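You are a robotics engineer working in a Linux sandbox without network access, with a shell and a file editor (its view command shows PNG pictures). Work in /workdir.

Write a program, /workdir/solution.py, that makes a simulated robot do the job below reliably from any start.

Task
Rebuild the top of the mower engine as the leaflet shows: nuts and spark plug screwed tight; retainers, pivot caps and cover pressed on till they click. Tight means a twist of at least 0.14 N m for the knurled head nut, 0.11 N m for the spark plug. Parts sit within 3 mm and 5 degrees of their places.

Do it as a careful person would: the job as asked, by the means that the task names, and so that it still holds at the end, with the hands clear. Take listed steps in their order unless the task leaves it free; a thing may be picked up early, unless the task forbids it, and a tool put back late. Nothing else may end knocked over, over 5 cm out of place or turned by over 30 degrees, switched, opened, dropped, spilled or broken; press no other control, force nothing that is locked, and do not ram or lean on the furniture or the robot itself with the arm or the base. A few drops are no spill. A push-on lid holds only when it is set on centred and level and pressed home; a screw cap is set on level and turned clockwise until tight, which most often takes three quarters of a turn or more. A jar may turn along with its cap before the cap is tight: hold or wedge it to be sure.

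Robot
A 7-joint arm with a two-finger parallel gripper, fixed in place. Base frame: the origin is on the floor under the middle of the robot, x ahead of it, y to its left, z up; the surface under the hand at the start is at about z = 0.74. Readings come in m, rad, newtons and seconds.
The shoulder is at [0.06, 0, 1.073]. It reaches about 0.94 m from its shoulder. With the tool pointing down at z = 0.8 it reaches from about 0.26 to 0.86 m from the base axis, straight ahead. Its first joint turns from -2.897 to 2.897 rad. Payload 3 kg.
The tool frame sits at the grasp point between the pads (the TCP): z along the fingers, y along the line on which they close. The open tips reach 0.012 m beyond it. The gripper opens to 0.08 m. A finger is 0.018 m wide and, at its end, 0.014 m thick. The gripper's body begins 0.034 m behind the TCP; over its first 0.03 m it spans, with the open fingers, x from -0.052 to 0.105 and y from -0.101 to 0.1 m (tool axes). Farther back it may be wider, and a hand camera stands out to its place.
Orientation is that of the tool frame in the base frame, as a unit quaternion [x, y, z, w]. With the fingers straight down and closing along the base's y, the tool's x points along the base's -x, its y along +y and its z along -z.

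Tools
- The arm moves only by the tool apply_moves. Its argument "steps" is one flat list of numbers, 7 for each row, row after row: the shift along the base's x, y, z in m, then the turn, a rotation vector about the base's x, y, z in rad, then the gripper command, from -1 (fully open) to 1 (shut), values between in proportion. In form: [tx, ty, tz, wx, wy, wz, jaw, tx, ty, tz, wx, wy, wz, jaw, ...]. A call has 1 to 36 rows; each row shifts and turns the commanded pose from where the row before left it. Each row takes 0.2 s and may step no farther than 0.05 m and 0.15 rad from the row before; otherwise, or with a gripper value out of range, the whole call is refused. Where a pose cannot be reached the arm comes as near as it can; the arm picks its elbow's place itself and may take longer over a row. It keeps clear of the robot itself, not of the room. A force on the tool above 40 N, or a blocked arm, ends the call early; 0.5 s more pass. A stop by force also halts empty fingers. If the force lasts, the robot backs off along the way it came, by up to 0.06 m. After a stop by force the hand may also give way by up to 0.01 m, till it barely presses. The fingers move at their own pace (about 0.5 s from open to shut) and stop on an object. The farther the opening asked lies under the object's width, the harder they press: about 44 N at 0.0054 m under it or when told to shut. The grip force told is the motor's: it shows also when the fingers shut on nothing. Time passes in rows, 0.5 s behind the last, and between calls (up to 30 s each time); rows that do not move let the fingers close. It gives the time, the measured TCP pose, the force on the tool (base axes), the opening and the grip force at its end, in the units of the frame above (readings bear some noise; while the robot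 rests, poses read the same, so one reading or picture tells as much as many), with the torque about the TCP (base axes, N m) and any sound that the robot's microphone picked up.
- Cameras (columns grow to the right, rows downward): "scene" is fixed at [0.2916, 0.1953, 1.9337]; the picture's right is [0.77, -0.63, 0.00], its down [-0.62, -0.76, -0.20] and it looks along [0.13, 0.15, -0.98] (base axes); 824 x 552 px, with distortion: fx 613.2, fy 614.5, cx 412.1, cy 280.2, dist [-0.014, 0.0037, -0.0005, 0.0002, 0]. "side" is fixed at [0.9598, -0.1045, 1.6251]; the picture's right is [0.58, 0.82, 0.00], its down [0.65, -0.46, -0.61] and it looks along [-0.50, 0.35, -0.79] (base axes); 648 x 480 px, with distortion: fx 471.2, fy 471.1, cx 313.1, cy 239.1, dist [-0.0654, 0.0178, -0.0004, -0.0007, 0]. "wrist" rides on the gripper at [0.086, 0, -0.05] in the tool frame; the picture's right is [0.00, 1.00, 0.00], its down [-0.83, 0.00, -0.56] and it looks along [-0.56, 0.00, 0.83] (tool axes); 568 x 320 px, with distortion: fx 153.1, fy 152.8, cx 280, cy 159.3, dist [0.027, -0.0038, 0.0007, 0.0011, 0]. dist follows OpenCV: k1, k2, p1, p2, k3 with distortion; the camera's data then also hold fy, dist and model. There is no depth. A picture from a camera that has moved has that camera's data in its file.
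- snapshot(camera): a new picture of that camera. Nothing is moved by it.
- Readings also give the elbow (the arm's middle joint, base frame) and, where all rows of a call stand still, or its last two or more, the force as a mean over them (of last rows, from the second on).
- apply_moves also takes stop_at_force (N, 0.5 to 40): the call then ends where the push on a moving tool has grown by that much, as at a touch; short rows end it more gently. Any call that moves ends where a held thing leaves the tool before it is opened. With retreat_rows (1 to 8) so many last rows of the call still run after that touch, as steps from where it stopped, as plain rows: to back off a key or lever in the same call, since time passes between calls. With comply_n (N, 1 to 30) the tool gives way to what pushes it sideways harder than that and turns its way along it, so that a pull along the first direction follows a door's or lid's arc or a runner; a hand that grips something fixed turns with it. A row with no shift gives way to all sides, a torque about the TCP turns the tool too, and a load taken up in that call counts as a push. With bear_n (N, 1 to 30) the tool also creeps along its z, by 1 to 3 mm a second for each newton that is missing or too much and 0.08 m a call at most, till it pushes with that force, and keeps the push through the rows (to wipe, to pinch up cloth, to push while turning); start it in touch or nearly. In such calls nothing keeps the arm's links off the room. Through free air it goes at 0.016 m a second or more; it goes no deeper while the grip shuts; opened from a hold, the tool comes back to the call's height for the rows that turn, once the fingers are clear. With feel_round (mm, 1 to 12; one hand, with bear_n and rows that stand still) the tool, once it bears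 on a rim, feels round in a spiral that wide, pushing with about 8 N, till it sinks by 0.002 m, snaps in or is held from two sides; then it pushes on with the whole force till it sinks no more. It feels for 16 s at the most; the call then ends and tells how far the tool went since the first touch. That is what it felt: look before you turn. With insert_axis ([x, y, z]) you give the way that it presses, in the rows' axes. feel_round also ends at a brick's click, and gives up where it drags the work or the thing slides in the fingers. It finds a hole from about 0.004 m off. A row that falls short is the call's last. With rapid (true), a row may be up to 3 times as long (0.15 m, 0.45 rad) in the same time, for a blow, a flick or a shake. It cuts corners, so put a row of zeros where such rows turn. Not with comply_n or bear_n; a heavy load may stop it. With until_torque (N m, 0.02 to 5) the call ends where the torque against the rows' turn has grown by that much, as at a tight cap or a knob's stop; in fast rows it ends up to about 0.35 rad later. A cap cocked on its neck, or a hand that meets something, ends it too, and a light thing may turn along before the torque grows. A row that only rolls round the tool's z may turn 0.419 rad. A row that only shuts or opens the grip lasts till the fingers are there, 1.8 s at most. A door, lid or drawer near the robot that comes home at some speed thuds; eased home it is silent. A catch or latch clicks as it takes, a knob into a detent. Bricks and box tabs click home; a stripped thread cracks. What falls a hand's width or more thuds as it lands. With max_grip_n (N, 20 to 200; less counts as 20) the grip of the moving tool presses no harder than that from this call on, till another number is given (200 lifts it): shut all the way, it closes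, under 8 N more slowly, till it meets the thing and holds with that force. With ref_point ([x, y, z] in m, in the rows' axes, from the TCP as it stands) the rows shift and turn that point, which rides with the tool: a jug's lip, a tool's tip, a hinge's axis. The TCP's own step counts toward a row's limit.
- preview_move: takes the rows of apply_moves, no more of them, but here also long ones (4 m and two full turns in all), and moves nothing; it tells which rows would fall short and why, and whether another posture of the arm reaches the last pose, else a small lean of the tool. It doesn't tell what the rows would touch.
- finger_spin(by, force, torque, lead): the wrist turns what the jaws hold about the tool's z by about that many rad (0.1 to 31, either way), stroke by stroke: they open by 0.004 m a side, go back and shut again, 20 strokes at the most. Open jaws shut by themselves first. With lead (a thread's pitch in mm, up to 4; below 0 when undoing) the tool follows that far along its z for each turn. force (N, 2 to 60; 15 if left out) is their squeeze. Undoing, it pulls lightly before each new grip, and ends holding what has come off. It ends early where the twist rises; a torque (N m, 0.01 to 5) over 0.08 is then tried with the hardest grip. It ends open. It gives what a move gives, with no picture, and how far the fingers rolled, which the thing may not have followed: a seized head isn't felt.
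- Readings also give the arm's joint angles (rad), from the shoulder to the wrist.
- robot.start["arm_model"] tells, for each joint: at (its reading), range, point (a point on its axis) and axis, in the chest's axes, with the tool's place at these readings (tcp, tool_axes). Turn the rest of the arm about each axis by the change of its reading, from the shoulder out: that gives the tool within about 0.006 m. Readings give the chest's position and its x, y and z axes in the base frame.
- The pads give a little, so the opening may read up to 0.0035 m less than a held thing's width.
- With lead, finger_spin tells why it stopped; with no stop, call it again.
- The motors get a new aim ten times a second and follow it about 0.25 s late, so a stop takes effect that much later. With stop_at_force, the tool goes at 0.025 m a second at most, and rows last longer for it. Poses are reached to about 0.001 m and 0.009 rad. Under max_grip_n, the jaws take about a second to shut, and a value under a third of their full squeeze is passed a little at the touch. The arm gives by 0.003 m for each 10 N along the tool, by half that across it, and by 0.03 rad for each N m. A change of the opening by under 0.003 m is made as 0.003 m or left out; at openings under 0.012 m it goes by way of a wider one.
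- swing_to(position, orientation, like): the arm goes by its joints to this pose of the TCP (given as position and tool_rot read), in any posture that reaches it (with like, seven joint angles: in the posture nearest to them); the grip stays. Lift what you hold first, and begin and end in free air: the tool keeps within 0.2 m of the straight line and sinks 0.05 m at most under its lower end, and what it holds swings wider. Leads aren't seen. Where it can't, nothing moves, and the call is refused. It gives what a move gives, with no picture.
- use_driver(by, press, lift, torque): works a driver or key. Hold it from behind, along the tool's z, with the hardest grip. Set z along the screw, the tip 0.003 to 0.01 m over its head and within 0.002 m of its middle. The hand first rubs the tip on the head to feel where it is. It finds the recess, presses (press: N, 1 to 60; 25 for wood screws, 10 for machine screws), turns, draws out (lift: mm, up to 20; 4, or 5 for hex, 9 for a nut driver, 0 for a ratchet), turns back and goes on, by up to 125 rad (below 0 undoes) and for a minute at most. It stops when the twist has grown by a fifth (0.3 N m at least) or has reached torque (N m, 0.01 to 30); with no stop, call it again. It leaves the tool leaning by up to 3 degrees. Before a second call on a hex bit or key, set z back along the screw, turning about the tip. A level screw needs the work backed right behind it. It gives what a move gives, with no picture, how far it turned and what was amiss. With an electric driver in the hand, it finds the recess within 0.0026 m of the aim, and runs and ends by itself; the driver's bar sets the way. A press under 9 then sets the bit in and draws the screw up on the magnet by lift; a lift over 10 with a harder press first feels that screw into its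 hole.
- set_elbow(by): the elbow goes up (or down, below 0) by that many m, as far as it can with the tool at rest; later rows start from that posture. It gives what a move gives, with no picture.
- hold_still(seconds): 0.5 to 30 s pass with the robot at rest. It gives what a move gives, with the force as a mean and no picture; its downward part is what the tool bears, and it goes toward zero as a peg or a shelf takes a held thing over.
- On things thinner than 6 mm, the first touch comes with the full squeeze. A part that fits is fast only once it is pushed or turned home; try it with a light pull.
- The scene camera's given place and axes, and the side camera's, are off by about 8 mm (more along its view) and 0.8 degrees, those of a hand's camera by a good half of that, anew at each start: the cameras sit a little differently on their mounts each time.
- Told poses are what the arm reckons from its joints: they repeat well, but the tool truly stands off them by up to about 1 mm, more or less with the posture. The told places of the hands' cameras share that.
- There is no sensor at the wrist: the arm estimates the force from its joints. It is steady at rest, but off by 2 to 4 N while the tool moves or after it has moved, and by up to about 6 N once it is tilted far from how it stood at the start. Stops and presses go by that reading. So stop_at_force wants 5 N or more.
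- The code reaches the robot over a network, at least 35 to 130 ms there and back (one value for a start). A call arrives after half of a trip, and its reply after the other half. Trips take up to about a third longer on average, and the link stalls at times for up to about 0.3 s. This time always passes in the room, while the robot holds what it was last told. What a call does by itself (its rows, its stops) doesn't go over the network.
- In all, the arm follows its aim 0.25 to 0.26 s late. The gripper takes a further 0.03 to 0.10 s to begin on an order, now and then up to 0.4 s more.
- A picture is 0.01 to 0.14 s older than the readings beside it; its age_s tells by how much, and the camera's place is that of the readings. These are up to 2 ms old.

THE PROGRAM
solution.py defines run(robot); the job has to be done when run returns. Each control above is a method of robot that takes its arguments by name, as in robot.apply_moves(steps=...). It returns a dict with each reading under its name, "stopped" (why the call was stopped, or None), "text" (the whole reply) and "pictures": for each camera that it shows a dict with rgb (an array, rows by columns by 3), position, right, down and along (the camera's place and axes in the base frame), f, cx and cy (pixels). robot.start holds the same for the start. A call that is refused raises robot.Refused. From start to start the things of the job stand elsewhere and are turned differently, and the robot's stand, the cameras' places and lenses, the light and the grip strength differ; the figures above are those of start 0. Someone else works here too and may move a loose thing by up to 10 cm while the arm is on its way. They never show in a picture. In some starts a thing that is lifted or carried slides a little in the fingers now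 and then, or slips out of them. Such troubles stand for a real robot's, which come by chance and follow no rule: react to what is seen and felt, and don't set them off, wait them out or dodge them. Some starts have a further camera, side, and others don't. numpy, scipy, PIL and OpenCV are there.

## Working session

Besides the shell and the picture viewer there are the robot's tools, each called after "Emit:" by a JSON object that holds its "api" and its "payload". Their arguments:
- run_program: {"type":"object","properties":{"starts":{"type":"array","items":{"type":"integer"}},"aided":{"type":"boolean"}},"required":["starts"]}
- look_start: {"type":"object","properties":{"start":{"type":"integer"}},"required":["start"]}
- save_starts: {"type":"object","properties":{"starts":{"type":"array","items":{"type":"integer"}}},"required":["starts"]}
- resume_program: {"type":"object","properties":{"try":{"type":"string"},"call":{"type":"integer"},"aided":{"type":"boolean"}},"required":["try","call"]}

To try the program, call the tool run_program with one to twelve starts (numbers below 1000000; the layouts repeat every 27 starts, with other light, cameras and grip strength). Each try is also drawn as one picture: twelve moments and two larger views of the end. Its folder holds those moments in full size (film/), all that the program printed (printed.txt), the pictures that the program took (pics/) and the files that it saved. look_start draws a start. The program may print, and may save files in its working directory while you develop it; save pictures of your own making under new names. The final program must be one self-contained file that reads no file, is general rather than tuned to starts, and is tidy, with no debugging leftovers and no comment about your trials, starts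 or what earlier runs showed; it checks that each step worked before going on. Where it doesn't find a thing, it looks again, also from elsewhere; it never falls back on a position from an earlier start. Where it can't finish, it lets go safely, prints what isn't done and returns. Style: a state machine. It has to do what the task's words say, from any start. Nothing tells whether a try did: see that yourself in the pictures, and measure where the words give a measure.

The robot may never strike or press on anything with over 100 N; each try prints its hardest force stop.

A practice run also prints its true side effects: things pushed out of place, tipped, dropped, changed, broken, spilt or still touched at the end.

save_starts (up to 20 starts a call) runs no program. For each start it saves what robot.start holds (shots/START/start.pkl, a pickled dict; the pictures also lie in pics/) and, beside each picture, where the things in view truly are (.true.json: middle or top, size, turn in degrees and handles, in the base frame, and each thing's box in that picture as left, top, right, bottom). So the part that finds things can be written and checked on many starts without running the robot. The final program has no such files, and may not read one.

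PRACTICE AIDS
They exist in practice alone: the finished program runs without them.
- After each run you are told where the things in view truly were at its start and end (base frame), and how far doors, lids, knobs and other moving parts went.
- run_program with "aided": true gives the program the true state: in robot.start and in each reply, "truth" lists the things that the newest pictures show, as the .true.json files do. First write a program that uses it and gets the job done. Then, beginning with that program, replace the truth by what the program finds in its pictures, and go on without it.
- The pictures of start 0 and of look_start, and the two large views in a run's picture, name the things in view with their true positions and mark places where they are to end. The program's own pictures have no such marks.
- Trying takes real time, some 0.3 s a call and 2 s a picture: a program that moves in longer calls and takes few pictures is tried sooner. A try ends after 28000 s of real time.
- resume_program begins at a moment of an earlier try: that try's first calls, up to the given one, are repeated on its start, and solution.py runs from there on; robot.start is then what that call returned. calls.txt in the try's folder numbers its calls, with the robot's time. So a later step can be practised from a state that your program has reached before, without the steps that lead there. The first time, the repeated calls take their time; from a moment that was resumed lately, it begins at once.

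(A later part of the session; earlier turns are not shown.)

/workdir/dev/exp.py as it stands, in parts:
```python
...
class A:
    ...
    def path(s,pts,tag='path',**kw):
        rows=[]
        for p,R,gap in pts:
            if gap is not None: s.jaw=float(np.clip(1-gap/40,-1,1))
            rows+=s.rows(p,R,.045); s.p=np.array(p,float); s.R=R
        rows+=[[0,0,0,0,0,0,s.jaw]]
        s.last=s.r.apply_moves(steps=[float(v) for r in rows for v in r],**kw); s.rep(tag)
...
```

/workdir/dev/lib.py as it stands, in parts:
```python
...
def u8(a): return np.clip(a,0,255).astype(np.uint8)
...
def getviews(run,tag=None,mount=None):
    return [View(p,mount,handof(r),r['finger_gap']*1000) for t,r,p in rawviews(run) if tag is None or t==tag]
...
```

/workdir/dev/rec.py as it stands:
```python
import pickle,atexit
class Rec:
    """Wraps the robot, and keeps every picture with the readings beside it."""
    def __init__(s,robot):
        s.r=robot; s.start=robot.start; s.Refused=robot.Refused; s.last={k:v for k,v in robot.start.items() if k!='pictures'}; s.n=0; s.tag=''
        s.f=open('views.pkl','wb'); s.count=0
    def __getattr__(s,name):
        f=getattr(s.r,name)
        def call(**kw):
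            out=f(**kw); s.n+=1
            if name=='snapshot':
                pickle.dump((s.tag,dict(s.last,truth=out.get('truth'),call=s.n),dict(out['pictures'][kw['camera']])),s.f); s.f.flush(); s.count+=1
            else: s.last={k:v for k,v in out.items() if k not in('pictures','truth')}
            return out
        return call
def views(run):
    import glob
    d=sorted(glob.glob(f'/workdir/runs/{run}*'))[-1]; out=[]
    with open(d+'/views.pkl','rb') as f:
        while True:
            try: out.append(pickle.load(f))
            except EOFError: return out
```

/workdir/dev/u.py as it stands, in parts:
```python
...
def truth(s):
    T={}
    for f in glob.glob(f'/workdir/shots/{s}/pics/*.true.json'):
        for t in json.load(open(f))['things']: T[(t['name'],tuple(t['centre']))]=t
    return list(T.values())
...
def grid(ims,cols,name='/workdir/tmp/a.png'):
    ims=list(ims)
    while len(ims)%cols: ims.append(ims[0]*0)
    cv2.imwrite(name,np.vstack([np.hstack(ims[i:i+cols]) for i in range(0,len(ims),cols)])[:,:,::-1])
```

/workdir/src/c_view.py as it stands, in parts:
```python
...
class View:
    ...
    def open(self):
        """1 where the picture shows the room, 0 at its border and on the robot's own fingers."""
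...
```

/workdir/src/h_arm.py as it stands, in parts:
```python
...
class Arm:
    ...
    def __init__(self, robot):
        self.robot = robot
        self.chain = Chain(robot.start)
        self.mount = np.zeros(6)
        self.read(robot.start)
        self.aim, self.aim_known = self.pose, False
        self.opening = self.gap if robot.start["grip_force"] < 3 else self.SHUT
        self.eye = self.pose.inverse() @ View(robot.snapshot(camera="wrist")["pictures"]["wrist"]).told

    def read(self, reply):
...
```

```bash
cd /workdir && python - <<'E'
import re
s=open('src/h_arm.py').read()
s=s.replace("self.opening = self.gap if robot.start[\"grip_force\"] < 3 else self.SHUT","self.opening = min(self.gap, 80.0) if robot.start[\"grip_force\"] < 3 else self.SHUT")
open('src/h_arm.py','w').write(s)
E
cat dev/u.py; ls runs | tail -20; cat shots/3/pics/000_scene.true.json 2>/dev/null | head -c 1800; ls shots/3 shots/3/pics
```

```text
import pickle,cv2,numpy as np,json,glob
def load(s): return pickle.load(open(f'/workdir/shots/{s}/start.pkl','rb'))
def truth(s):
    T={}
    for f in glob.glob(f'/workdir/shots/{s}/pics/*.true.json'):
        for t in json.load(open(f))['things']: T[(t['name'],tuple(t['centre']))]=t
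    return list(T.values())
def proj(p,X):
    X=np.asarray(X,float); d=X-np.array(p['position'])
    z=d@np.array(p['along']); x=d@np.array(p['right'])/z; y=d@np.array(p['down'])/z
    k1,k2,p1,p2,k3=p['dist']; r=x*x+y*y; g=1+k1*r+k2*r*r+k3*r**3
    u=x*g+2*p1*x*y+p2*(r+2*x*x); v=y*g+p1*(r+2*y*y)+2*p2*x*y
    return np.stack([u*p['f']+p['cx'],v*p['fy']+p['cy']],-1)
def ortho(p,c,half,res,z,interp=cv2.INTER_CUBIC):
    n=int(round(2*half/res)); a=(np.arange(n)-(n-1)/2)*res
    X=np.stack(np.broadcast_arrays(c[0]-a[:,None],c[1]-a[None,:],z),-1)
    uv=proj(p,X).astype(np.float32)
    return cv2.remap(p['rgb'],uv[...,0],uv[...,1],interp)
from scipy.spatial.transform import Rotation as Rot
def log(run): return pickle.load(open(f'/workdir/runs/{run}/log.pkl','rb'))
def axes(p):
    M=np.stack([p['right'],p['down'],p['along']],1); U,_,V=np.linalg.svd(M); return U@V
def corrected(p,h):
    M=axes(p); q=dict(p); q['position']=np.array(p['position'])+M@h[:3]; M=M@Rot.from_rotvec(h[3:6]).as_matrix()
    q['right'],q['down'],q['along']=M.T; return q
def undist(p,uv):
    K=np.array([[p['f'],0,p['cx']],[0,p['fy'],p['cy']],[0,0,1]])
    return cv2.undistortPointsIter(np.asarray(uv,float).reshape(-1,1,2),K,np.array(p['dist'],float),None,None,(3,30,1e-9)).reshape(-1,2)
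def hit(p,uv,z):
    d=np.c_[undist(p,uv),np.ones(len(np.reshape(uv,(-1,2))))]@axes(p).T
    return p['position']+d*((z-p['position'][2])/d[:,2])[:,None]
def patch(p,c,yaw,half,res,z,interp=cv2.INTER_CUBIC):
    n=int(round(2*half/res)); a=(np.arange(n)-(n-1)/2)*res
    u,v=np.meshgrid(a,-a); C,S=np.cos(yaw),np.sin(yaw)
    X=np.stack(np.broadcast_arrays(c[0]+C*u-S*v,c[1]+S*u+C*v,z),-1)
    uv=proj(p,X).astype(np.float32)
    return cv2.remap(p['rgb'],uv[...,0],uv[...,1],interp)
def grid(ims,cols,name='/workdir/tmp/a.png'):
    ims=list(ims)
    while len(ims)%cols: ims.append(ims[0]*0)
    cv2.imwrite(name,np.vstack([np.hstack(ims[i:i+cols]) for i in range(0,len(ims),cols)])[:,:,::-1])
032_start3
033_start3
034_start3
035_start3
036_start3
037_start27
037_start28
037_start29
038_start30
038_start31
038_start32
038_start33
038_start34
038_start35
038_start36
038_start37
038_start38
038_start39
038_start40
038_start41
{"time_s": 0.0, "things": [{"name": "copper head gasket", "centre": [0.325, 0.631, 0.755], "size": [0.12, 0.118, 0.002], "yaw": -38.0, "tilt": 0, "foot_top_z": [0.754, 0.755], "box": [276, 223, 360, 306]}, {"name": "cylinder head", "centre": [0.169, 0.53, 0.78], "size": [0.132, 0.118, 0.08], "yaw": 110.0, "tilt": 0, "foot_top_z": [0.74, 0.82], "box": [287, 330, 365, 405]}, {"name": "push rod", "centre": [0.677, 0.316, 0.808], "size": [0.006, 0.006, 0.126], "yaw": -46.0, "tilt": 2, "foot_top_z": [0.745, 0.871], "box": [558, 154, 577, 175]}, {"name": "valve spring", "centre": [0.6, 0.103, 0.75], "size": [0.021, 0.021, 0.02], "yaw": 57.0, "tilt": 0, "foot_top_z": [0.74, 0.76], "box": [639, 259, 653, 270]}, {"name": "rocker arm", "centre": [0.244, 0.834, 0.745], "size": [0.016, 0.066, 0.01], "yaw": 172.0, "tilt": 0, "foot_top_z": [0.74, 0.75], "box": [185, 241,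 217, 267]}, {"name": "push rod", "centre": [0.712, 0.277, 0.808], "size": [0.006, 0.006, 0.126], "yaw": -46.0, "tilt": 2, "foot_top_z": [0.745, 0.871], "box": [586, 147, 606, 167]}, {"name": "valve spring", "centre": [0.673, 0.481, 0.75], "size": [0.021, 0.021, 0.02], "yaw": -108.0, "tilt": 0, "foot_top_z": [0.74, 0.76], "box": [473, 132, 484, 144]}, {"name": "rocker arm", "centre": [0.407, 0.706, 0.745], "size": [0.016, 0.066, 0.01], "yaw": 1.0, "tilt": 0, "foot_top_z": [0.74, 0.75], "box": [288, 197, 322, 218]}, {"name": "knurled head nut", "centre": [0.539, 0.266, 0.749], "size": [0.02, 0.02, 0.018], "yaw": -26.0, "tilt": 0, "foot_top_z": [0.74, 0.758], "box": [544, 248, 556, 260]}, {"name": "knurled head nut", "centre": [0.514, 0.223, 0.749], "size": [0.02, 0.02, 0.018], "yaw": 132.0, "tilt": 0, "foot_top_z": [0.74, 0.758], "box": [560, 271, 572, 283]}, {"name": "knurled head nut", "centre": [0.703, -0.018, 0.749shots/3:
pics
start.pkl

shots/3/pics:
000_scene.json
000_scene.png
000_scene.true.json
000_side.json
000_side.png
000_side.true.json
000_wrist.json
000_wrist.png
000_wrist.true.json
```

Emit:
{"api": "run_program", "payload": {"starts": [57,67,68,42,43,44,45,46]}}

```text
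start 57: the program ran to its end; ended at 55 s after 41 calls; force stops 0; side effects: none; picture: runs/039_start57/film.png
truly, at the start (base frame, m): copper head gasket middle [0.325, 0.631, 0.755], turned -38.0 degrees; cylinder head middle [0.169, 0.53, 0.78], turned 110.0 degrees; push rod middle [0.677, 0.316, 0.808], turned -46.0 degrees; valve spring middle [0.6, 0.103, 0.75], turned 57.0 degrees; rocker arm middle [0.244, 0.834, 0.745], turned 172.0 degrees; push rod middle [0.712, 0.277, 0.808], turned -46.0 degrees; valve spring middle [0.673, 0.481, 0.75], turned -108.0 degrees; rocker arm middle [0.408, 0.706, 0.745], turned 1.0 degrees; knurled head nut middle [0.539, 0.266, 0.749], turned -26.0 degrees; knurled head nut middle [0.514, 0.223, 0.749], turned 132.0 degrees; knurled head nut middle [0.703, -0.018, 0.749], turned 86.0 degrees; knurled head nut middle [0.553, 0.21, 0.749], turned 41.0 degrees; spark plug middle [0.45, 0.205, 0.75], turned -124.0 degrees; spring retainer middle [0.557, 0.576, 0.744], turned 118.0 degrees; spring retainer middle [0.755, 0.442, 0.744], turned 97.0 degrees; red pivot cap middle [0.589, 0.148, 0.748], turned 51.0 degrees
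truly, at the end (base frame, m): copper head gasket middle [0.325, 0.631, 0.755], turned -38.0 degrees; cylinder head middle [0.169, 0.53, 0.78], turned 110.0 degrees; push rod middle [0.677, 0.316, 0.808], turned -46.0 degrees; valve spring middle [0.6, 0.103, 0.75], turned 57.0 degrees; rocker arm middle [0.244, 0.834, 0.745], turned 172.0 degrees; push rod middle [0.712, 0.277, 0.808], turned -46.0 degrees; valve spring middle [0.673, 0.481, 0.75], turned -108.0 degrees; rocker arm middle [0.408, 0.706, 0.745], turned 1.0 degrees; knurled head nut middle [0.539, 0.266, 0.749], turned -26.0 degrees; knurled head nut middle [0.514, 0.223, 0.749], turned 132.0 degrees; knurled head nut middle [0.703, -0.018, 0.749], turned 86.0 degrees; knurled head nut middle [0.553, 0.21, 0.749], turned 41.0 degrees; spark plug middle [0.45, 0.205, 0.75], turned -124.0 degrees; spring retainer middle [0.557, 0.576, 0.744], turned 118.0 degrees; spring retainer middle [0.755, 0.442, 0.744], turned 97.0 degrees; red pivot cap middle [0.589, 0.148, 0.748], turned 51.0 degrees
0 [0.453 0.451 0.908] -44.9
[0.45   0.4502 0.8996] -45.12 0.89 [ 2.3 -3.3  9.4  1.4 -0.6  5.5]

start 67: the program ran to its end; ended at 57 s after 41 calls; force stops 0; side effects: none; picture: runs/039_start67/film.png
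truly, at the start (base frame, m): copper head gasket middle [0.263, 0.72, 0.755], turned -49.0 degrees; cylinder head middle [0.153, 0.607, 0.78], turned -26.0 degrees; push rod middle [0.636, 0.371, 0.808], turned -47.0 degrees; valve spring middle [0.47, 0.314, 0.75], turned -127.0 degrees; rocker arm middle [0.076, 0.741, 0.745], turned -16.0 degrees; push rod middle [0.67, 0.332, 0.808], turned -47.0 degrees; valve spring middle [0.821, 0.383, 0.75], turned 122.0 degrees; rocker arm middle [0.174, 0.816, 0.745], turned -79.0 degrees; knurled head nut middle [0.53, 0.282, 0.749], turned 120.0 degrees; knurled head nut middle [0.689, 0.49, 0.749], turned 116.0 degrees; knurled head nut middle [0.563, 0.197, 0.749], turned 101.0 degrees; knurled head nut middle [0.605, 0.217, 0.749], turned 160.0 degrees; spark plug middle [0.485, 0.203, 0.75], turned -35.0 degrees; spring retainer middle [0.672, 0.11, 0.744], turned 113.0 degrees; spring retainer middle [0.608, 0.567, 0.744], turned -69.0 degrees; red pivot cap middle [0.355, 0.317, 0.748], turned 80.0 degrees
truly, at the end (base frame, m): copper head gasket middle [0.263, 0.72, 0.755], turned -49.0 degrees; cylinder head middle [0.153, 0.607, 0.78], turned -26.0 degrees; push rod middle [0.636, 0.371, 0.808], turned -47.0 degrees; valve spring middle [0.47, 0.314, 0.75], turned -127.0 degrees; rocker arm middle [0.076, 0.741, 0.745], turned -16.0 degrees; push rod middle [0.67, 0.332, 0.808], turned -47.0 degrees; valve spring middle [0.821, 0.383, 0.75], turned 122.0 degrees; rocker arm middle [0.174, 0.816, 0.745], turned -79.0 degrees; knurled head nut middle [0.53, 0.282, 0.749], turned 120.0 degrees; knurled head nut middle [0.689, 0.49, 0.749], turned 116.0 degrees; knurled head nut middle [0.563, 0.197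, 0.749], turned 101.0 degrees; knurled head nut middle [0.605, 0.217, 0.749], turned 160.0 degrees; spark plug middle [0.485, 0.203, 0.75], turned -35.0 degrees; spring retainer middle [0.672, 0.11, 0.744], turned 113.0 degrees; spring retainer middle [0.608, 0.567, 0.744], turned -69.0 degrees; red pivot cap middle [0.355, 0.317, 0.748], turned 80.0 degrees
0 [0.385 0.519 0.895] -44.9
[0.3802 0.5201 0.8996] -44.92 0.91 [ 1.5 -6.7 -0.6 -5.9 10.4  3.7]

start 68: the program ran to its end; ended at 55 s after 41 calls; force stops 0; side effects: none; picture: runs/039_start68/film.png
truly, at the start (base frame, m): copper head gasket middle [0.362, 0.642, 0.755], turned -51.0 degrees; cylinder head middle [0.196, 0.55, 0.78], turned -101.0 degrees; push rod middle [0.698, 0.239, 0.808], turned -52.0 degrees; valve spring middle [0.582, 0.303, 0.75], turned 174.0 degrees; rocker arm middle [0.147, 0.755, 0.745], turned -154.0 degrees; push rod middle [0.729, 0.197, 0.808], turned -52.0 degrees; valve spring middle [0.829, 0.155, 0.75], turned -177.0 degrees; rocker arm middle [0.237, 0.753, 0.745], turned -96.0 degrees; knurled head nut middle [0.547, 0.199, 0.749], turned 156.0 degrees; knurled head nut middle [0.586, 0.093, 0.749], turned 91.0 degrees; knurled head nut middle [0.577, 0.154, 0.749], turned -144.0 degrees; knurled head nut middle [0.591, 0.232, 0.749], turned -25.0 degrees; spark plug middle [0.511, 0.127, 0.75], turned -65.0 degrees; spring retainer middle [0.838, 0.257, 0.744], turned 70.0 degrees; spring retainer middle [0.829, 0.343, 0.744], turned 171.0 degrees; red pivot cap middle [0.361, 0.365, 0.748], turned -65.0 degrees
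truly, at the end (base frame, m): copper head gasket middle [0.362, 0.642, 0.755], turned -51.0 degrees; cylinder head middle [0.196, 0.55, 0.78], turned -101.0 degrees; push rod middle [0.698, 0.239, 0.808], turned -52.0 degrees; valve spring middle [0.582, 0.303, 0.75], turned 174.0 degrees; rocker arm middle [0.147, 0.755, 0.745], turned -154.0 degrees; push rod middle [0.729, 0.197, 0.808], turned -52.0 degrees; valve spring middle [0.829, 0.155, 0.75], turned -177.0 degrees; rocker arm middle [0.237, 0.753, 0.745], turned -96.0 degrees; knurled head nut middle [0.547, 0.199, 0.749], turned 156.0 degrees; knurled head nut middle [0.586, 0.093, 0.749], turned 91.0 degrees; knurled head nut middle [0.577, 0.154, 0.749], turned -144.0 degrees; knurled head nut middle [0.591, 0.232, 0.749], turned -25.0 degrees; spark plug middle [0.511, 0.127, 0.75], turned -65.0 degrees; spring retainer middle [0.838, 0.257, 0.744], turned 70.0 degrees; spring retainer middle [0.829, 0.343, 0.744], turned 171.0 degrees; red pivot cap middle [0.361, 0.365, 0.748], turned -65.0 degrees
0 [0.448 0.443 0.891] -44.3
[0.4491 0.4508 0.8988] -44.96 0.91 [ 4.2  5.2 -5.7 -3.6  2.9  9.9]

start 42: the program ran to its end; ended at 53 s after 41 calls; force stops 0; side effects: none; picture: runs/039_start42/film.png
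truly, at the start (base frame, m): copper head gasket middle [0.279, 0.599, 0.755], turned -43.0 degrees; cylinder head middle [0.173, 0.428, 0.78], turned -89.0 degrees; push rod middle [0.607, 0.232, 0.808], turned -30.0 degrees; valve spring middle [0.56, 0.353, 0.75], turned 21.0 degrees; rocker arm middle [0.399, 0.602, 0.745], turned 41.0 degrees; push rod middle [0.652, 0.204, 0.808], turned -30.0 degrees; valve spring middle [0.507, 0.141, 0.75], turned 31.0 degrees; rocker arm middle [0.136, 0.652, 0.745], turned 50.0 degrees; knurled head nut middle [0.568, 0.055, 0.749], turned -51.0 degrees; knurled head nut middle [0.364, 0.215, 0.749], turned -112.0 degrees; knurled head nut middle [0.438, 0.117, 0.749], turned 57.0 degrees; knurled head nut middle [0.392, 0.166, 0.749], turned -140.0 degrees; spark plug middle [0.676, 0.282, 0.75], turned 41.0 degrees; spring retainer middle [0.485, 0.037, 0.744], turned 6.0 degrees; spring retainer middle [0.805, 0.333, 0.744], turned -30.0 degrees; red pivot cap middle [0.261, 0.3, 0.748], turned 128.0 degrees
truly, at the end (base frame, m): copper head gasket middle [0.279, 0.599, 0.755], turned -43.0 degrees; cylinder head middle [0.173, 0.428, 0.78], turned -89.0 degrees; push rod middle [0.607, 0.232, 0.808], turned -30.0 degrees; valve spring middle [0.56, 0.353, 0.75], turned 21.0 degrees; rocker arm middle [0.399, 0.602, 0.745], turned 41.0 degrees; push rod middle [0.652, 0.204, 0.808], turned -30.0 degrees; valve spring middle [0.507, 0.141, 0.75], turned 31.0 degrees; rocker arm middle [0.136, 0.652, 0.745], turned 50.0 degrees; knurled head nut middle [0.568, 0.055, 0.749], turned -51.0 degrees; knurled head nut middle [0.364, 0.215, 0.749], turned -112.0 degrees; knurled head nut middle [0.438, 0.117, 0.749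], turned 57.0 degrees; knurled head nut middle [0.392, 0.166, 0.749], turned -140.0 degrees; spark plug middle [0.676, 0.282, 0.75], turned 41.0 degrees; spring retainer middle [0.485, 0.037, 0.744], turned 6.0 degrees; spring retainer middle [0.805, 0.333, 0.744], turned -30.0 degrees; red pivot cap middle [0.261, 0.3, 0.748], turned 128.0 degrees
0 [0.382 0.383 0.903] -45.2
[0.3802 0.3799 0.8993] -45.06 0.84 [ 0.3 -2.2  2.1  4.9  0.6 -0.7]

start 43: the program ran to its end; ended at 56 s after 41 calls; force stops 0; side effects: none; picture: runs/039_start43/film.png
truly, at the start (base frame, m): copper head gasket middle [0.298, 0.676, 0.755], turned -33.0 degrees; cylinder head middle [0.146, 0.537, 0.78], turned -60.0 degrees; push rod middle [0.64, 0.289, 0.808], turned -54.0 degrees; valve spring middle [0.214, 0.42, 0.75], turned 37.0 degrees; rocker arm middle [0.242, 0.816, 0.745], turned 105.0 degrees; push rod middle [0.669, 0.246, 0.808], turned -54.0 degrees; valve spring middle [0.723, 0.211, 0.75], turned -121.0 degrees; rocker arm middle [0.16, 0.75, 0.745], turned 76.0 degrees; knurled head nut middle [0.524, 0.184, 0.749], turned -122.0 degrees; knurled head nut middle [0.572, 0.428, 0.749], turned -121.0 degrees; knurled head nut middle [0.552, 0.256, 0.749], turned -95.0 degrees; knurled head nut middle [0.351, 0.277, 0.749], turned 136.0 degrees; spark plug middle [0.574, 0.361, 0.75], turned -47.0 degrees; spring retainer middle [0.611, 0.013, 0.744], turned 5.0 degrees; spring retainer middle [0.57, 0.156, 0.744], turned 39.0 degrees; red pivot cap middle [0.477, 0.568, 0.748], turned 104.0 degrees
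truly, at the end (base frame, m): copper head gasket middle [0.298, 0.676, 0.755], turned -33.0 degrees; cylinder head middle [0.146, 0.537, 0.78], turned -60.0 degrees; push rod middle [0.64, 0.289, 0.808], turned -54.0 degrees; valve spring middle [0.214, 0.42, 0.75], turned 37.0 degrees; rocker arm middle [0.242, 0.816, 0.745], turned 105.0 degrees; push rod middle [0.669, 0.246, 0.808], turned -54.0 degrees; valve spring middle [0.723, 0.211, 0.75], turned -121.0 degrees; rocker arm middle [0.16, 0.75, 0.745], turned 76.0 degrees; knurled head nut middle [0.524, 0.184, 0.749], turned -122.0 degrees; knurled head nut middle [0.572, 0.428, 0.749], turned -121.0 degrees; knurled head nut middle [0.552, 0.256, 0.749], turned -95.0 degrees; knurled head nut middle [0.351, 0.277, 0.749], turned 136.0 degrees; spark plug middle [0.574, 0.361, 0.75], turned -47.0 degrees; spring retainer middle [0.611, 0.013, 0.744], turned 5.0 degrees; spring retainer middle [0.57, 0.156, 0.744], turned 39.0 degrees; red pivot cap middle [0.477, 0.568, 0.748], turned 104.0 degrees
0 [0.382 0.446 0.895] -45.4
[0.3809 0.4505 0.9001] -44.68 0.9 [ 2.6 -1.4 -4.5 -8.6  4.1 -7.7]

start 44: the program ran to its end; ended at 54 s after 41 calls; force stops 0; side effects: none; picture: runs/039_start44/film.png
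truly, at the start (base frame, m): copper head gasket middle [0.313, 0.665, 0.755], turned -30.0 degrees; cylinder head middle [0.226, 0.525, 0.78], turned -36.0 degrees; push rod middle [0.655, 0.265, 0.808], turned -43.0 degrees; valve spring middle [0.562, 0.142, 0.75], turned 34.0 degrees; rocker arm middle [0.134, 0.622, 0.745], turned 156.0 degrees; push rod middle [0.693, 0.229, 0.808], turned -43.0 degrees; valve spring middle [0.264, 0.409, 0.75], turned 72.0 degrees; rocker arm middle [0.232, 0.829, 0.745], turned 115.0 degrees; knurled head nut middle [0.675, 0.108, 0.749], turned -2.0 degrees; knurled head nut middle [0.754, 0.344, 0.749], turned 135.0 degrees; knurled head nut middle [0.622, 0.049, 0.749], turned 151.0 degrees; knurled head nut middle [0.641, 0.157, 0.749], turned 167.0 degrees; spark plug middle [0.612, 0.22, 0.75], turned 10.0 degrees; spring retainer middle [0.681, -0.011, 0.744], turned 46.0 degrees; spring retainer middle [0.64, 0.413, 0.744], turned 108.0 degrees; red pivot cap middle [0.55, 0.349, 0.748], turned -172.0 degrees
truly, at the end (base frame, m): copper head gasket middle [0.313, 0.665, 0.755], turned -30.0 degrees; cylinder head middle [0.226, 0.525, 0.78], turned -36.0 degrees; push rod middle [0.655, 0.265, 0.808], turned -43.0 degrees; valve spring middle [0.562, 0.142, 0.75], turned 34.0 degrees; rocker arm middle [0.134, 0.622, 0.745], turned 156.0 degrees; push rod middle [0.693, 0.229, 0.808], turned -43.0 degrees; valve spring middle [0.264, 0.409, 0.75], turned 72.0 degrees; rocker arm middle [0.232, 0.829, 0.745], turned 115.0 degrees; knurled head nut middle [0.675, 0.108, 0.749], turned -2.0 degrees; knurled head nut middle [0.754, 0.344, 0.749], turned 135.0 degrees; knurled head nut middle [0.622, 0.049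, 0.749], turned 151.0 degrees; knurled head nut middle [0.641, 0.157, 0.749], turned 167.0 degrees; spark plug middle [0.612, 0.22, 0.75], turned 10.0 degrees; spring retainer middle [0.681, -0.011, 0.744], turned 46.0 degrees; spring retainer middle [0.64, 0.413, 0.744], turned 108.0 degrees; red pivot cap middle [0.55, 0.349, 0.748], turned -172.0 degrees
0 [0.452 0.446 0.901] -45.3
[0.4514 0.4493 0.8992] -45.04 0.91 [ 1.4 -0.6 -0.8 -1.9  3.8 -7.4]

start 45: the program ran to its end; ended at 55 s after 41 calls; force stops 0; side effects: none; picture: runs/039_start45/film.png
truly, at the start (base frame, m): copper head gasket middle [0.758, 0.105, 0.755], turned -107.0 degrees; cylinder head middle [0.528, 0.128, 0.78], turned 175.0 degrees; push rod middle [0.678, -0.379, 0.808], turned -94.0 degrees; valve spring middle [0.511, -0.278, 0.75], turned -148.0 degrees; rocker arm middle [0.536, 0.299, 0.745], turned 19.0 degrees; push rod middle [0.673, -0.431, 0.808], turned -94.0 degrees; valve spring middle [0.749, -0.436, 0.75], turned 61.0 degrees; rocker arm middle [0.757, 0.235, 0.745], turned -28.0 degrees; knurled head nut middle [0.715, -0.267, 0.749], turned 169.0 degrees; knurled head nut middle [0.462, -0.106, 0.749], turned 162.0 degrees; knurled head nut middle [0.642, -0.51, 0.749], turned 169.0 degrees; knurled head nut middle [0.888, -0.24, 0.749], turned -175.0 degrees; spark plug middle [0.781, -0.227, 0.75], turned -84.0 degrees; spring retainer middle [0.548, -0.519, 0.744], turned 118.0 degrees; spring retainer middle [0.672, -0.25, 0.744], turned 77.0 degrees; red pivot cap middle [0.761, -0.534, 0.748], turned -120.0 degrees
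truly, at the end (base frame, m): copper head gasket middle [0.758, 0.105, 0.755], turned -107.0 degrees; cylinder head middle [0.528, 0.128, 0.78], turned 175.0 degrees; push rod middle [0.678, -0.379, 0.808], turned -94.0 degrees; valve spring middle [0.511, -0.278, 0.75], turned -148.0 degrees; rocker arm middle [0.536, 0.299, 0.745], turned 19.0 degrees; push rod middle [0.673, -0.431, 0.808], turned -94.0 degrees; valve spring middle [0.749, -0.436, 0.75], turned 61.0 degrees; rocker arm middle [0.757, 0.235, 0.745], turned -28.0 degrees; knurled head nut middle [0.715, -0.267, 0.749], turned 169.0 degrees; knurled head nut middle [0.462, -0.106, 0.749], turned 162.0 degrees; knurled head nut middle [0.642, -0.51, 0.749], turned 169.0 degrees; knurled head nut middle [0.888, -0.24, 0.749], turned -175.0 degrees; spark plug middle [0.781, -0.227, 0.75], turned -84.0 degrees; spring retainer middle [0.548, -0.519, 0.744], turned 118.0 degrees; spring retainer middle [0.672, -0.25, 0.744], turned 77.0 degrees; red pivot cap middle [0.761, -0.534, 0.748], turned -120.0 degrees
0 [ 0.639 -0.099  0.903] -89.8
[ 0.6364 -0.1005  0.8996] -90.08 0.91 [-3.8 -2.8  1.8 -1.3  8.   4. ]

start 46: the program ran to its end; ended at 54 s after 41 calls; force stops 0; side effects: none; picture: runs/039_start46/film.png
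truly, at the start (base frame, m): copper head gasket middle [0.595, -0.213, 0.755], turned -147.0 degrees; cylinder head middle [0.474, -0.12, 0.78], turned -131.0 degrees; push rod middle [0.309, -0.704, 0.808], turned -136.0 degrees; valve spring middle [0.191, -0.418, 0.75], turned 165.0 degrees; rocker arm middle [0.537, -0.296, 0.745], turned -126.0 degrees; push rod middle [0.27, -0.74, 0.808], turned -136.0 degrees; valve spring middle [0.195, -0.344, 0.75], turned -168.0 degrees; rocker arm middle [0.492, -0.56, 0.745], turned -178.0 degrees; knurled head nut middle [0.276, -0.24, 0.749], turned -124.0 degrees; knurled head nut middle [0.524, -0.472, 0.749], turned -41.0 degrees; knurled head nut middle [0.119, -0.564, 0.749], turned 39.0 degrees; knurled head nut middle [0.137, -0.431, 0.749], turned 41.0 degrees; spark plug middle [0.1, -0.408, 0.75], turned 135.0 degrees; spring retainer middle [0.059, -0.481, 0.744], turned 36.0 degrees; spring retainer middle [0.031, -0.529, 0.744], turned -33.0 degrees; red pivot cap middle [0.156, -0.575, 0.748], turned 135.0 degrees
truly, at the end (base frame, m): copper head gasket middle [0.595, -0.213, 0.755], turned -147.0 degrees; cylinder head middle [0.474, -0.12, 0.78], turned -131.0 degrees; push rod middle [0.309, -0.704, 0.808], turned -136.0 degrees; valve spring middle [0.191, -0.418, 0.75], turned 165.0 degrees; rocker arm middle [0.537, -0.296, 0.745], turned -126.0 degrees; push rod middle [0.27, -0.74, 0.808], turned -136.0 degrees; valve spring middle [0.195, -0.344, 0.75], turned -168.0 degrees; rocker arm middle [0.492, -0.56, 0.745], turned -178.0 degrees; knurled head nut middle [0.276, -0.24, 0.749], turned -124.0 degrees; knurled head nut middle [0.524, -0.472, 0.749], turned -41.0 degrees; knurled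 head nut middle [0.119, -0.564, 0.749], turned 39.0 degrees; knurled head nut middle [0.137, -0.431, 0.749], turned 41.0 degrees; spark plug middle [0.1, -0.408, 0.75], turned 135.0 degrees; spring retainer middle [0.059, -0.481, 0.744], turned 36.0 degrees; spring retainer middle [0.031, -0.529, 0.744], turned -33.0 degrees; red pivot cap middle [0.156, -0.575, 0.748], turned 135.0 degrees
0 [ 0.373 -0.379  0.9  ] -135.3
[ 0.3793 -0.3805  0.9002] -135.08 0.93 [-0.6  0.7 -0.2 -9.7  1.2 -4.7]
```

Emit:
{"api": "run_program", "payload": {"starts": [47,48,49,50,51,52,53]}}

```text
start 47: the program ran to its end; ended at 53 s after 41 calls; force stops 0; side effects: none; picture: runs/040_start47/film.png
truly, at the start (base frame, m): copper head gasket middle [0.442, 0.572, 0.755], turned -40.0 degrees; cylinder head middle [0.098, 0.498, 0.78], turned -85.0 degrees; push rod middle [0.697, 0.157, 0.808], turned -45.0 degrees; valve spring middle [0.408, 0.469, 0.75], turned 51.0 degrees; rocker arm middle [0.167, 0.6, 0.745], turned 41.0 degrees; push rod middle [0.734, 0.119, 0.808], turned -45.0 degrees; valve spring middle [0.597, 0.228, 0.75], turned -21.0 degrees; rocker arm middle [0.354, 0.673, 0.745], turned 167.0 degrees; knurled head nut middle [0.689, 0.269, 0.749], turned -95.0 degrees; knurled head nut middle [0.854, 0.125, 0.749], turned 176.0 degrees; knurled head nut middle [0.57, 0.032, 0.749], turned -157.0 degrees; knurled head nut middle [0.575, 0.156, 0.749], turned 96.0 degrees; spark plug middle [0.749, 0.175, 0.75], turned -135.0 degrees; spring retainer middle [0.568, -0.041, 0.744], turned -89.0 degrees; spring retainer middle [0.798, 0.064, 0.744], turned -121.0 degrees; red pivot cap middle [0.283, 0.329, 0.748], turned 159.0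 degrees
truly, at the end (base frame, m): copper head gasket middle [0.442, 0.572, 0.755], turned -40.0 degrees; cylinder head middle [0.098, 0.498, 0.78], turned -85.0 degrees; push rod middle [0.697, 0.157, 0.808], turned -45.0 degrees; valve spring middle [0.408, 0.469, 0.75], turned 51.0 degrees; rocker arm middle [0.167, 0.6, 0.745], turned 41.0 degrees; push rod middle [0.734, 0.119, 0.808], turned -45.0 degrees; valve spring middle [0.597, 0.228, 0.75], turned -21.0 degrees; rocker arm middle [0.354, 0.673, 0.745], turned 167.0 degrees; knurled head nut middle [0.689, 0.269, 0.749], turned -95.0 degrees; knurled head nut middle [0.854, 0.125, 0.749], turned 176.0 degrees; knurled head nut middle [0.57, 0.032, 0.749], turned -157.0 degrees; knurled head nut middle [0.575, 0.156, 0.749], turned 96.0 degrees; spark plug middle [0.749, 0.175, 0.75], turned -135.0 degrees; spring retainer middle [0.568, -0.041, 0.744], turned -89.0 degrees; spring retainer middle [0.798, 0.064, 0.744], turned -121.0 degrees; red pivot cap middle [0.283, 0.329, 0.748], turned 159.0 degrees
0 [0.452 0.303 0.899] -45.3
[0.4509 0.3091 0.9   ] -45.06 0.91 [ 0.8  1.4  1.8 -2.5 -1.4 -5.4]

start 48: the program ran to its end; ended at 54 s after 41 calls; force stops 0; side effects: none; picture: runs/040_start48/film.png
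truly, at the start (base frame, m): copper head gasket middle [0.395, 0.555, 0.755], turned -64.0 degrees; cylinder head middle [0.24, 0.427, 0.78], turned -53.0 degrees; push rod middle [0.733, 0.193, 0.808], turned -45.0 degrees; valve spring middle [0.744, 0.065, 0.75], turned -127.0 degrees; rocker arm middle [0.235, 0.824, 0.745], turned 3.0 degrees; push rod middle [0.769, 0.155, 0.808], turned -45.0 degrees; valve spring middle [0.713, 0.023, 0.75], turned 139.0 degrees; rocker arm middle [0.311, 0.663, 0.745], turned -30.0 degrees; knurled head nut middle [0.707, 0.428, 0.749], turned 14.0 degrees; knurled head nut middle [0.579, 0.005, 0.749], turned 105.0 degrees; knurled head nut middle [0.614, 0.193, 0.749], turned -68.0 degrees; knurled head nut middle [0.643, 0.28, 0.749], turned 164.0 degrees; spark plug middle [0.807, 0.184, 0.75], turned 22.0 degrees; spring retainer middle [0.625, 0.074, 0.744], turned 13.0 degrees; spring retainer middle [0.77, 0.324, 0.744], turned -80.0 degrees; red pivot cap middle [0.651, 0.408, 0.748], turned -93.0 degrees
truly, at the end (base frame, m): copper head gasket middle [0.395, 0.555, 0.755], turned -64.0 degrees; cylinder head middle [0.24, 0.427, 0.78], turned -53.0 degrees; push rod middle [0.733, 0.193, 0.808], turned -45.0 degrees; valve spring middle [0.744, 0.065, 0.75], turned -127.0 degrees; rocker arm middle [0.235, 0.824, 0.745], turned 3.0 degrees; push rod middle [0.769, 0.155, 0.808], turned -45.0 degrees; valve spring middle [0.713, 0.023, 0.75], turned 139.0 degrees; rocker arm middle [0.311, 0.663, 0.745], turned -30.0 degrees; knurled head nut middle [0.707, 0.428, 0.749], turned 14.0 degrees; knurled head nut middle [0.579, 0.005, 0.749], turned 105.0 degrees; knurled head nut middle [0.614, 0.193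, 0.749], turned -68.0 degrees; knurled head nut middle [0.643, 0.28, 0.749], turned 164.0 degrees; spark plug middle [0.807, 0.184, 0.75], turned 22.0 degrees; spring retainer middle [0.625, 0.074, 0.744], turned 13.0 degrees; spring retainer middle [0.77, 0.324, 0.744], turned -80.0 degrees; red pivot cap middle [0.651, 0.408, 0.748], turned -93.0 degrees
0 [0.484 0.349 0.888] -45.2
[0.4863 0.3434 0.8989] -44.76 0.9 [-3.  -1.9 -8.8  3.  -2.  -3.9]

start 49: the program ran to its end; ended at 55 s after 41 calls; force stops 0; side effects: none; picture: runs/040_start49/film.png
truly, at the start (base frame, m): copper head gasket middle [0.171, 0.592, 0.755], turned -44.0 degrees; cylinder head middle [0.001, 0.665, 0.78], turned 40.0 degrees; push rod middle [0.58, 0.33, 0.808], turned -13.0 degrees; valve spring middle [0.393, 0.147, 0.75], turned 37.0 degrees; rocker arm middle [0.268, 0.657, 0.745], turned -126.0 degrees; push rod middle [0.631, 0.318, 0.808], turned -13.0 degrees; valve spring middle [0.422, 0.315, 0.75], turned -4.0 degrees; rocker arm middle [0.135, 0.774, 0.745], turned -21.0 degrees; knurled head nut middle [0.543, 0.085, 0.749], turned -165.0 degrees; knurled head nut middle [0.465, 0.288, 0.749], turned 32.0 degrees; knurled head nut middle [0.213, 0.307, 0.749], turned -20.0 degrees; knurled head nut middle [0.308, 0.245, 0.749], turned -125.0 degrees; spark plug middle [0.674, 0.37, 0.75], turned 45.0 degrees; spring retainer middle [0.517, 0.23, 0.744], turned 177.0 degrees; spring retainer middle [0.464, 0.501, 0.744], turned -167.0 degrees; red pivot cap middle [0.578, 0.117, 0.748], turned -64.0 degrees
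truly, at the end (base frame, m): copper head gasket middle [0.171, 0.592, 0.755], turned -44.0 degrees; cylinder head middle [0.001, 0.665, 0.78], turned 40.0 degrees; push rod middle [0.58, 0.33, 0.808], turned -13.0 degrees; valve spring middle [0.393, 0.147, 0.75], turned 37.0 degrees; rocker arm middle [0.268, 0.657, 0.745], turned -126.0 degrees; push rod middle [0.631, 0.318, 0.808], turned -13.0 degrees; valve spring middle [0.422, 0.315, 0.75], turned -4.0 degrees; rocker arm middle [0.135, 0.774, 0.745], turned -21.0 degrees; knurled head nut middle [0.543, 0.085, 0.749], turned -165.0 degrees; knurled head nut middle [0.465, 0.288, 0.749], turned 32.0 degrees; knurled head nut middle [0.213, 0.307, 0.749], turned -20.0 degrees; knurled head nut middle [0.308, 0.245, 0.749], turned -125.0 degrees; spark plug middle [0.674, 0.37, 0.75], turned 45.0 degrees; spring retainer middle [0.517, 0.23, 0.744], turned 177.0 degrees; spring retainer middle [0.464, 0.501, 0.744], turned -167.0 degrees; red pivot cap middle [0.578, 0.117, 0.748], turned -64.0 degrees
0 [0.312 0.457 0.9  ] -45.2
[0.3086 0.4501 0.9   ] -45.03 0.93 [-6.5 -3.8 -3.4 -4.3 -1.3 -2.3]

start 50: the program ran to its end; ended at 54 s after 41 calls; force stops 0; side effects: none; picture: runs/040_start50/film.png
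truly, at the start (base frame, m): copper head gasket middle [0.262, 0.651, 0.755], turned -45.0 degrees; cylinder head middle [0.154, 0.568, 0.78], turned 134.0 degrees; push rod middle [0.612, 0.236, 0.808], turned -46.0 degrees; valve spring middle [0.466, 0.302, 0.75], turned -56.0 degrees; rocker arm middle [0.033, 0.555, 0.745], turned 47.0 degrees; push rod middle [0.647, 0.197, 0.808], turned -46.0 degrees; valve spring middle [0.283, 0.319, 0.75], turned 80.0 degrees; rocker arm middle [0.196, 0.419, 0.745], turned 57.0 degrees; knurled head nut middle [0.265, 0.372, 0.749], turned -169.0 degrees; knurled head nut middle [0.565, 0.066, 0.749], turned -54.0 degrees; knurled head nut middle [0.541, 0.172, 0.749], turned -137.0 degrees; knurled head nut middle [0.342, 0.283, 0.749], turned -59.0 degrees; spark plug middle [0.596, 0.414, 0.75], turned -160.0 degrees; spring retainer middle [0.397, 0.273, 0.744], turned -99.0 degrees; spring retainer middle [0.325, 0.35, 0.744], turned -177.0 degrees; red pivot cap middle [0.478, 0.256, 0.748], turned -28.0 degrees
truly, at the end (base frame, m): copper head gasket middle [0.262, 0.651, 0.755], turned -45.0 degrees; cylinder head middle [0.154, 0.568, 0.78], turned 134.0 degrees; push rod middle [0.612, 0.236, 0.808], turned -46.0 degrees; valve spring middle [0.466, 0.302, 0.75], turned -56.0 degrees; rocker arm middle [0.033, 0.555, 0.745], turned 47.0 degrees; push rod middle [0.647, 0.197, 0.808], turned -46.0 degrees; valve spring middle [0.283, 0.319, 0.75], turned 80.0 degrees; rocker arm middle [0.196, 0.419, 0.745], turned 57.0 degrees; knurled head nut middle [0.265, 0.372, 0.749], turned -169.0 degrees; knurled head nut middle [0.565, 0.066, 0.749], turned -54.0 degrees; knurled head nut middle [0.541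, 0.172, 0.749], turned -137.0 degrees; knurled head nut middle [0.342, 0.283, 0.749], turned -59.0 degrees; spark plug middle [0.596, 0.414, 0.75], turned -160.0 degrees; spring retainer middle [0.397, 0.273, 0.744], turned -99.0 degrees; spring retainer middle [0.325, 0.35, 0.744], turned -177.0 degrees; red pivot cap middle [0.478, 0.256, 0.748], turned -28.0 degrees
0 [0.374 0.449 0.9  ] -45.3
[0.3798 0.4499 0.8996] -44.95 0.91 [-6.3  0.3  1.1 -5.9  3.3 -5.5]

start 51: the program ran to its end; ended at 56 s after 41 calls; force stops 0; side effects: none; picture: runs/040_start51/film.png
truly, at the start (base frame, m): copper head gasket middle [0.253, 0.694, 0.755], turned -18.0 degrees; cylinder head middle [0.112, 0.525, 0.78], turned 43.0 degrees; push rod middle [0.623, 0.41, 0.808], turned -56.0 degrees; valve spring middle [0.535, 0.156, 0.75], turned -41.0 degrees; rocker arm middle [0.018, 0.641, 0.745], turned 158.0 degrees; push rod middle [0.651, 0.365, 0.808], turned -56.0 degrees; valve spring middle [0.292, 0.341, 0.75], turned 115.0 degrees; rocker arm middle [0.198, 0.578, 0.745], turned 53.0 degrees; knurled head nut middle [0.189, 0.412, 0.749], turned 42.0 degrees; knurled head nut middle [0.638, -0.002, 0.749], turned 89.0 degrees; knurled head nut middle [0.361, 0.267, 0.749], turned 28.0 degrees; knurled head nut middle [0.623, 0.046, 0.749], turned -4.0 degrees; spark plug middle [0.726, 0.215, 0.75], turned -145.0 degrees; spring retainer middle [0.539, 0.322, 0.744], turned 5.0 degrees; spring retainer middle [0.772, 0.388, 0.744], turned 85.0 degrees; red pivot cap middle [0.525, 0.521, 0.748], turned -143.0 degrees
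truly, at the end (base frame, m): copper head gasket middle [0.253, 0.694, 0.755], turned -18.0 degrees; cylinder head middle [0.112, 0.525, 0.78], turned 43.0 degrees; push rod middle [0.623, 0.41, 0.808], turned -56.0 degrees; valve spring middle [0.535, 0.156, 0.75], turned -41.0 degrees; rocker arm middle [0.018, 0.641, 0.745], turned 158.0 degrees; push rod middle [0.651, 0.365, 0.808], turned -56.0 degrees; valve spring middle [0.292, 0.341, 0.75], turned 115.0 degrees; rocker arm middle [0.198, 0.578, 0.745], turned 53.0 degrees; knurled head nut middle [0.189, 0.412, 0.749], turned 42.0 degrees; knurled head nut middle [0.638, -0.002, 0.749], turned 89.0 degrees; knurled head nut middle [0.361, 0.267, 0.749], turned 28.0 degrees; knurled head nut middle [0.623, 0.046, 0.749], turned -4.0 degrees; spark plug middle [0.726, 0.215, 0.75], turned -145.0 degrees; spring retainer middle [0.539, 0.322, 0.744], turned 5.0 degrees; spring retainer middle [0.772, 0.388, 0.744], turned 85.0 degrees; red pivot cap middle [0.525, 0.521, 0.748], turned -143.0 degrees
0 [0.379 0.446 0.893] -45.2
[0.3813 0.4505 0.8993] -44.96 0.86 [-1.3  2.6 -6.3 -8.1  0.9  0. ]

start 52: the program ran to its end; ended at 51 s after 41 calls; force stops 0; side effects: none; picture: runs/040_start52/film.png
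truly, at the start (base frame, m): copper head gasket middle [0.49, 0.515, 0.755], turned -94.0 degrees; cylinder head middle [0.328, 0.535, 0.78], turned -175.0 degrees; push rod middle [0.474, 0.028, 0.808], turned -76.0 degrees; valve spring middle [0.367, 0.093, 0.75], turned -153.0 degrees; rocker arm middle [0.675, 0.286, 0.745], turned 64.0 degrees; push rod middle [0.486, -0.023, 0.808], turned -76.0 degrees; valve spring middle [0.657, 0.17, 0.75], turned 106.0 degrees; rocker arm middle [0.573, 0.636, 0.745], turned 8.0 degrees; knurled head nut middle [0.33, 0.319, 0.749], turned -80.0 degrees; knurled head nut middle [0.372, -0.07, 0.749], turned -143.0 degrees; knurled head nut middle [0.286, 0.093, 0.749], turned 157.0 degrees; knurled head nut middle [0.314, 0.22, 0.749], turned -122.0 degrees; spark plug middle [0.593, 0.075, 0.75], turned -75.0 degrees; spring retainer middle [0.699, 0.085, 0.744], turned -111.0 degrees; spring retainer middle [0.368, 0.023, 0.744], turned 40.0 degrees; red pivot cap middle [0.416, 0.145, 0.748], turned -112.0 degrees
truly, at the end (base frame, m): copper head gasket middle [0.49, 0.515, 0.755], turned -94.0 degrees; cylinder head middle [0.328, 0.535, 0.78], turned -175.0 degrees; push rod middle [0.474, 0.028, 0.808], turned -76.0 degrees; valve spring middle [0.367, 0.093, 0.75], turned -153.0 degrees; rocker arm middle [0.675, 0.286, 0.745], turned 64.0 degrees; push rod middle [0.486, -0.023, 0.808], turned -76.0 degrees; valve spring middle [0.657, 0.17, 0.75], turned 106.0 degrees; rocker arm middle [0.573, 0.636, 0.745], turned 8.0 degrees; knurled head nut middle [0.33, 0.319, 0.749], turned -80.0 degrees; knurled head nut middle [0.372, -0.07, 0.749], turned -143.0 degrees; knurled head nut middle [0.286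, 0.093, 0.749], turned 157.0 degrees; knurled head nut middle [0.314, 0.22, 0.749], turned -122.0 degrees; spark plug middle [0.593, 0.075, 0.75], turned -75.0 degrees; spring retainer middle [0.699, 0.085, 0.744], turned -111.0 degrees; spring retainer middle [0.368, 0.023, 0.744], turned 40.0 degrees; red pivot cap middle [0.416, 0.145, 0.748], turned -112.0 degrees
0 [0.437 0.292 0.896] -90.0
[0.4362 0.2997 0.8998] -90.09 0.92 [ 3.3  0.1 -1.  -0.1 12.8  1.6]

start 53: the program ran to its end; ended at 59 s after 44 calls; force stops 0; side effects: none; picture: runs/040_start53/film.png
truly, at the start (base frame, m): copper head gasket middle [0.391, 0.64, 0.755], turned -22.0 degrees; cylinder head middle [0.263, 0.499, 0.78], turned -45.0 degrees; push rod middle [0.805, 0.323, 0.808], turned -58.0 degrees; valve spring middle [0.52, 0.187, 0.75], turned -37.0 degrees; rocker arm middle [0.213, 0.593, 0.745], turned -66.0 degrees; push rod middle [0.832, 0.278, 0.808], turned -58.0 degrees; valve spring middle [0.367, 0.344, 0.75], turned -140.0 degrees; rocker arm middle [0.287, 0.705, 0.745], turned 161.0 degrees; knurled head nut middle [0.601, 0.246, 0.749], turned 76.0 degrees; knurled head nut middle [0.659, 0.332, 0.749], turned 21.0 degrees; knurled head nut middle [0.79, 0.172, 0.749], turned 110.0 degrees; knurled head nut middle [0.68, 0.231, 0.749], turned 103.0 degrees; spark plug middle [0.663, 0.018, 0.75], turned -44.0 degrees; spring retainer middle [0.785, 0.047, 0.744], turned 171.0 degrees; spring retainer middle [0.735, 0.16, 0.744], turned -59.0 degrees; red pivot cap middle [0.576, 0.275, 0.748], turned -52.0 degrees
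truly, at the end (base frame, m): copper head gasket middle [0.391, 0.64, 0.755], turned -22.0 degrees; cylinder head middle [0.263, 0.499, 0.78], turned -45.0 degrees; push rod middle [0.805, 0.323, 0.808], turned -58.0 degrees; valve spring middle [0.52, 0.187, 0.75], turned -37.0 degrees; rocker arm middle [0.213, 0.593, 0.745], turned -66.0 degrees; push rod middle [0.832, 0.278, 0.808], turned -58.0 degrees; valve spring middle [0.367, 0.344, 0.75], turned -140.0 degrees; rocker arm middle [0.287, 0.705, 0.745], turned 161.0 degrees; knurled head nut middle [0.601, 0.246, 0.749], turned 76.0 degrees; knurled head nut middle [0.659, 0.332, 0.749], turned 21.0 degrees; knurled head nut middle [0.79, 0.172, 0.749], turned 110.0 degrees; knurled head nut middle [0.68, 0.231, 0.749], turned 103.0 degrees; spark plug middle [0.663, 0.018, 0.75], turned -44.0 degrees; spring retainer middle [0.785, 0.047, 0.744], turned 171.0 degrees; spring retainer middle [0.735, 0.16, 0.744], turned -59.0 degrees; red pivot cap middle [0.576, 0.275, 0.748], turned -52.0 degrees
-50 [0.491 0.412 0.908] -44.5
[0.4856 0.4151 0.8996] -44.97 0.91 [ 2.2 -5.8  3.8  4.8 -2.4  4.5]
```

```bash
cd /workdir && cat >> dev/lib.py <<'E'
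SURVEY={}
for _d in sorted(glob.glob('/workdir/runs/03[789]_*')+glob.glob('/workdir/runs/040_*')):
    _s=int(_d.split('start')[1])
    if _s not in (30,40,41): SURVEY[_s%27]=os.path.basename(_d)
def alltruth(L):
    T={}
    for s in (L,L+27):
        if os.path.exists(f'/workdir/shots/{s}'):
            for t in truth(s): T[(t['name'],tuple(np.round(t['centre'],2)))]=t
    return list(T.values())
E
python - <<'E'
import sys; sys.path.insert(0,'dev')
from lib import *
print(len(SURVEY),[len(alltruth(L)) for L in range(27)])
V=getviews(SURVEY[21],'survey')+getviews(SURVEY[21],'over')[-1:]
grid([u8(v.rgb) for v in V],2)
E
```

```text
27 [16, 17, 18, 16, 16, 16, 16, 16, 18, 16, 16, 16, 18, 16, 16, 16, 16, 16, 16, 16, 16, 16, 16, 16, 16, 16, 16]
```

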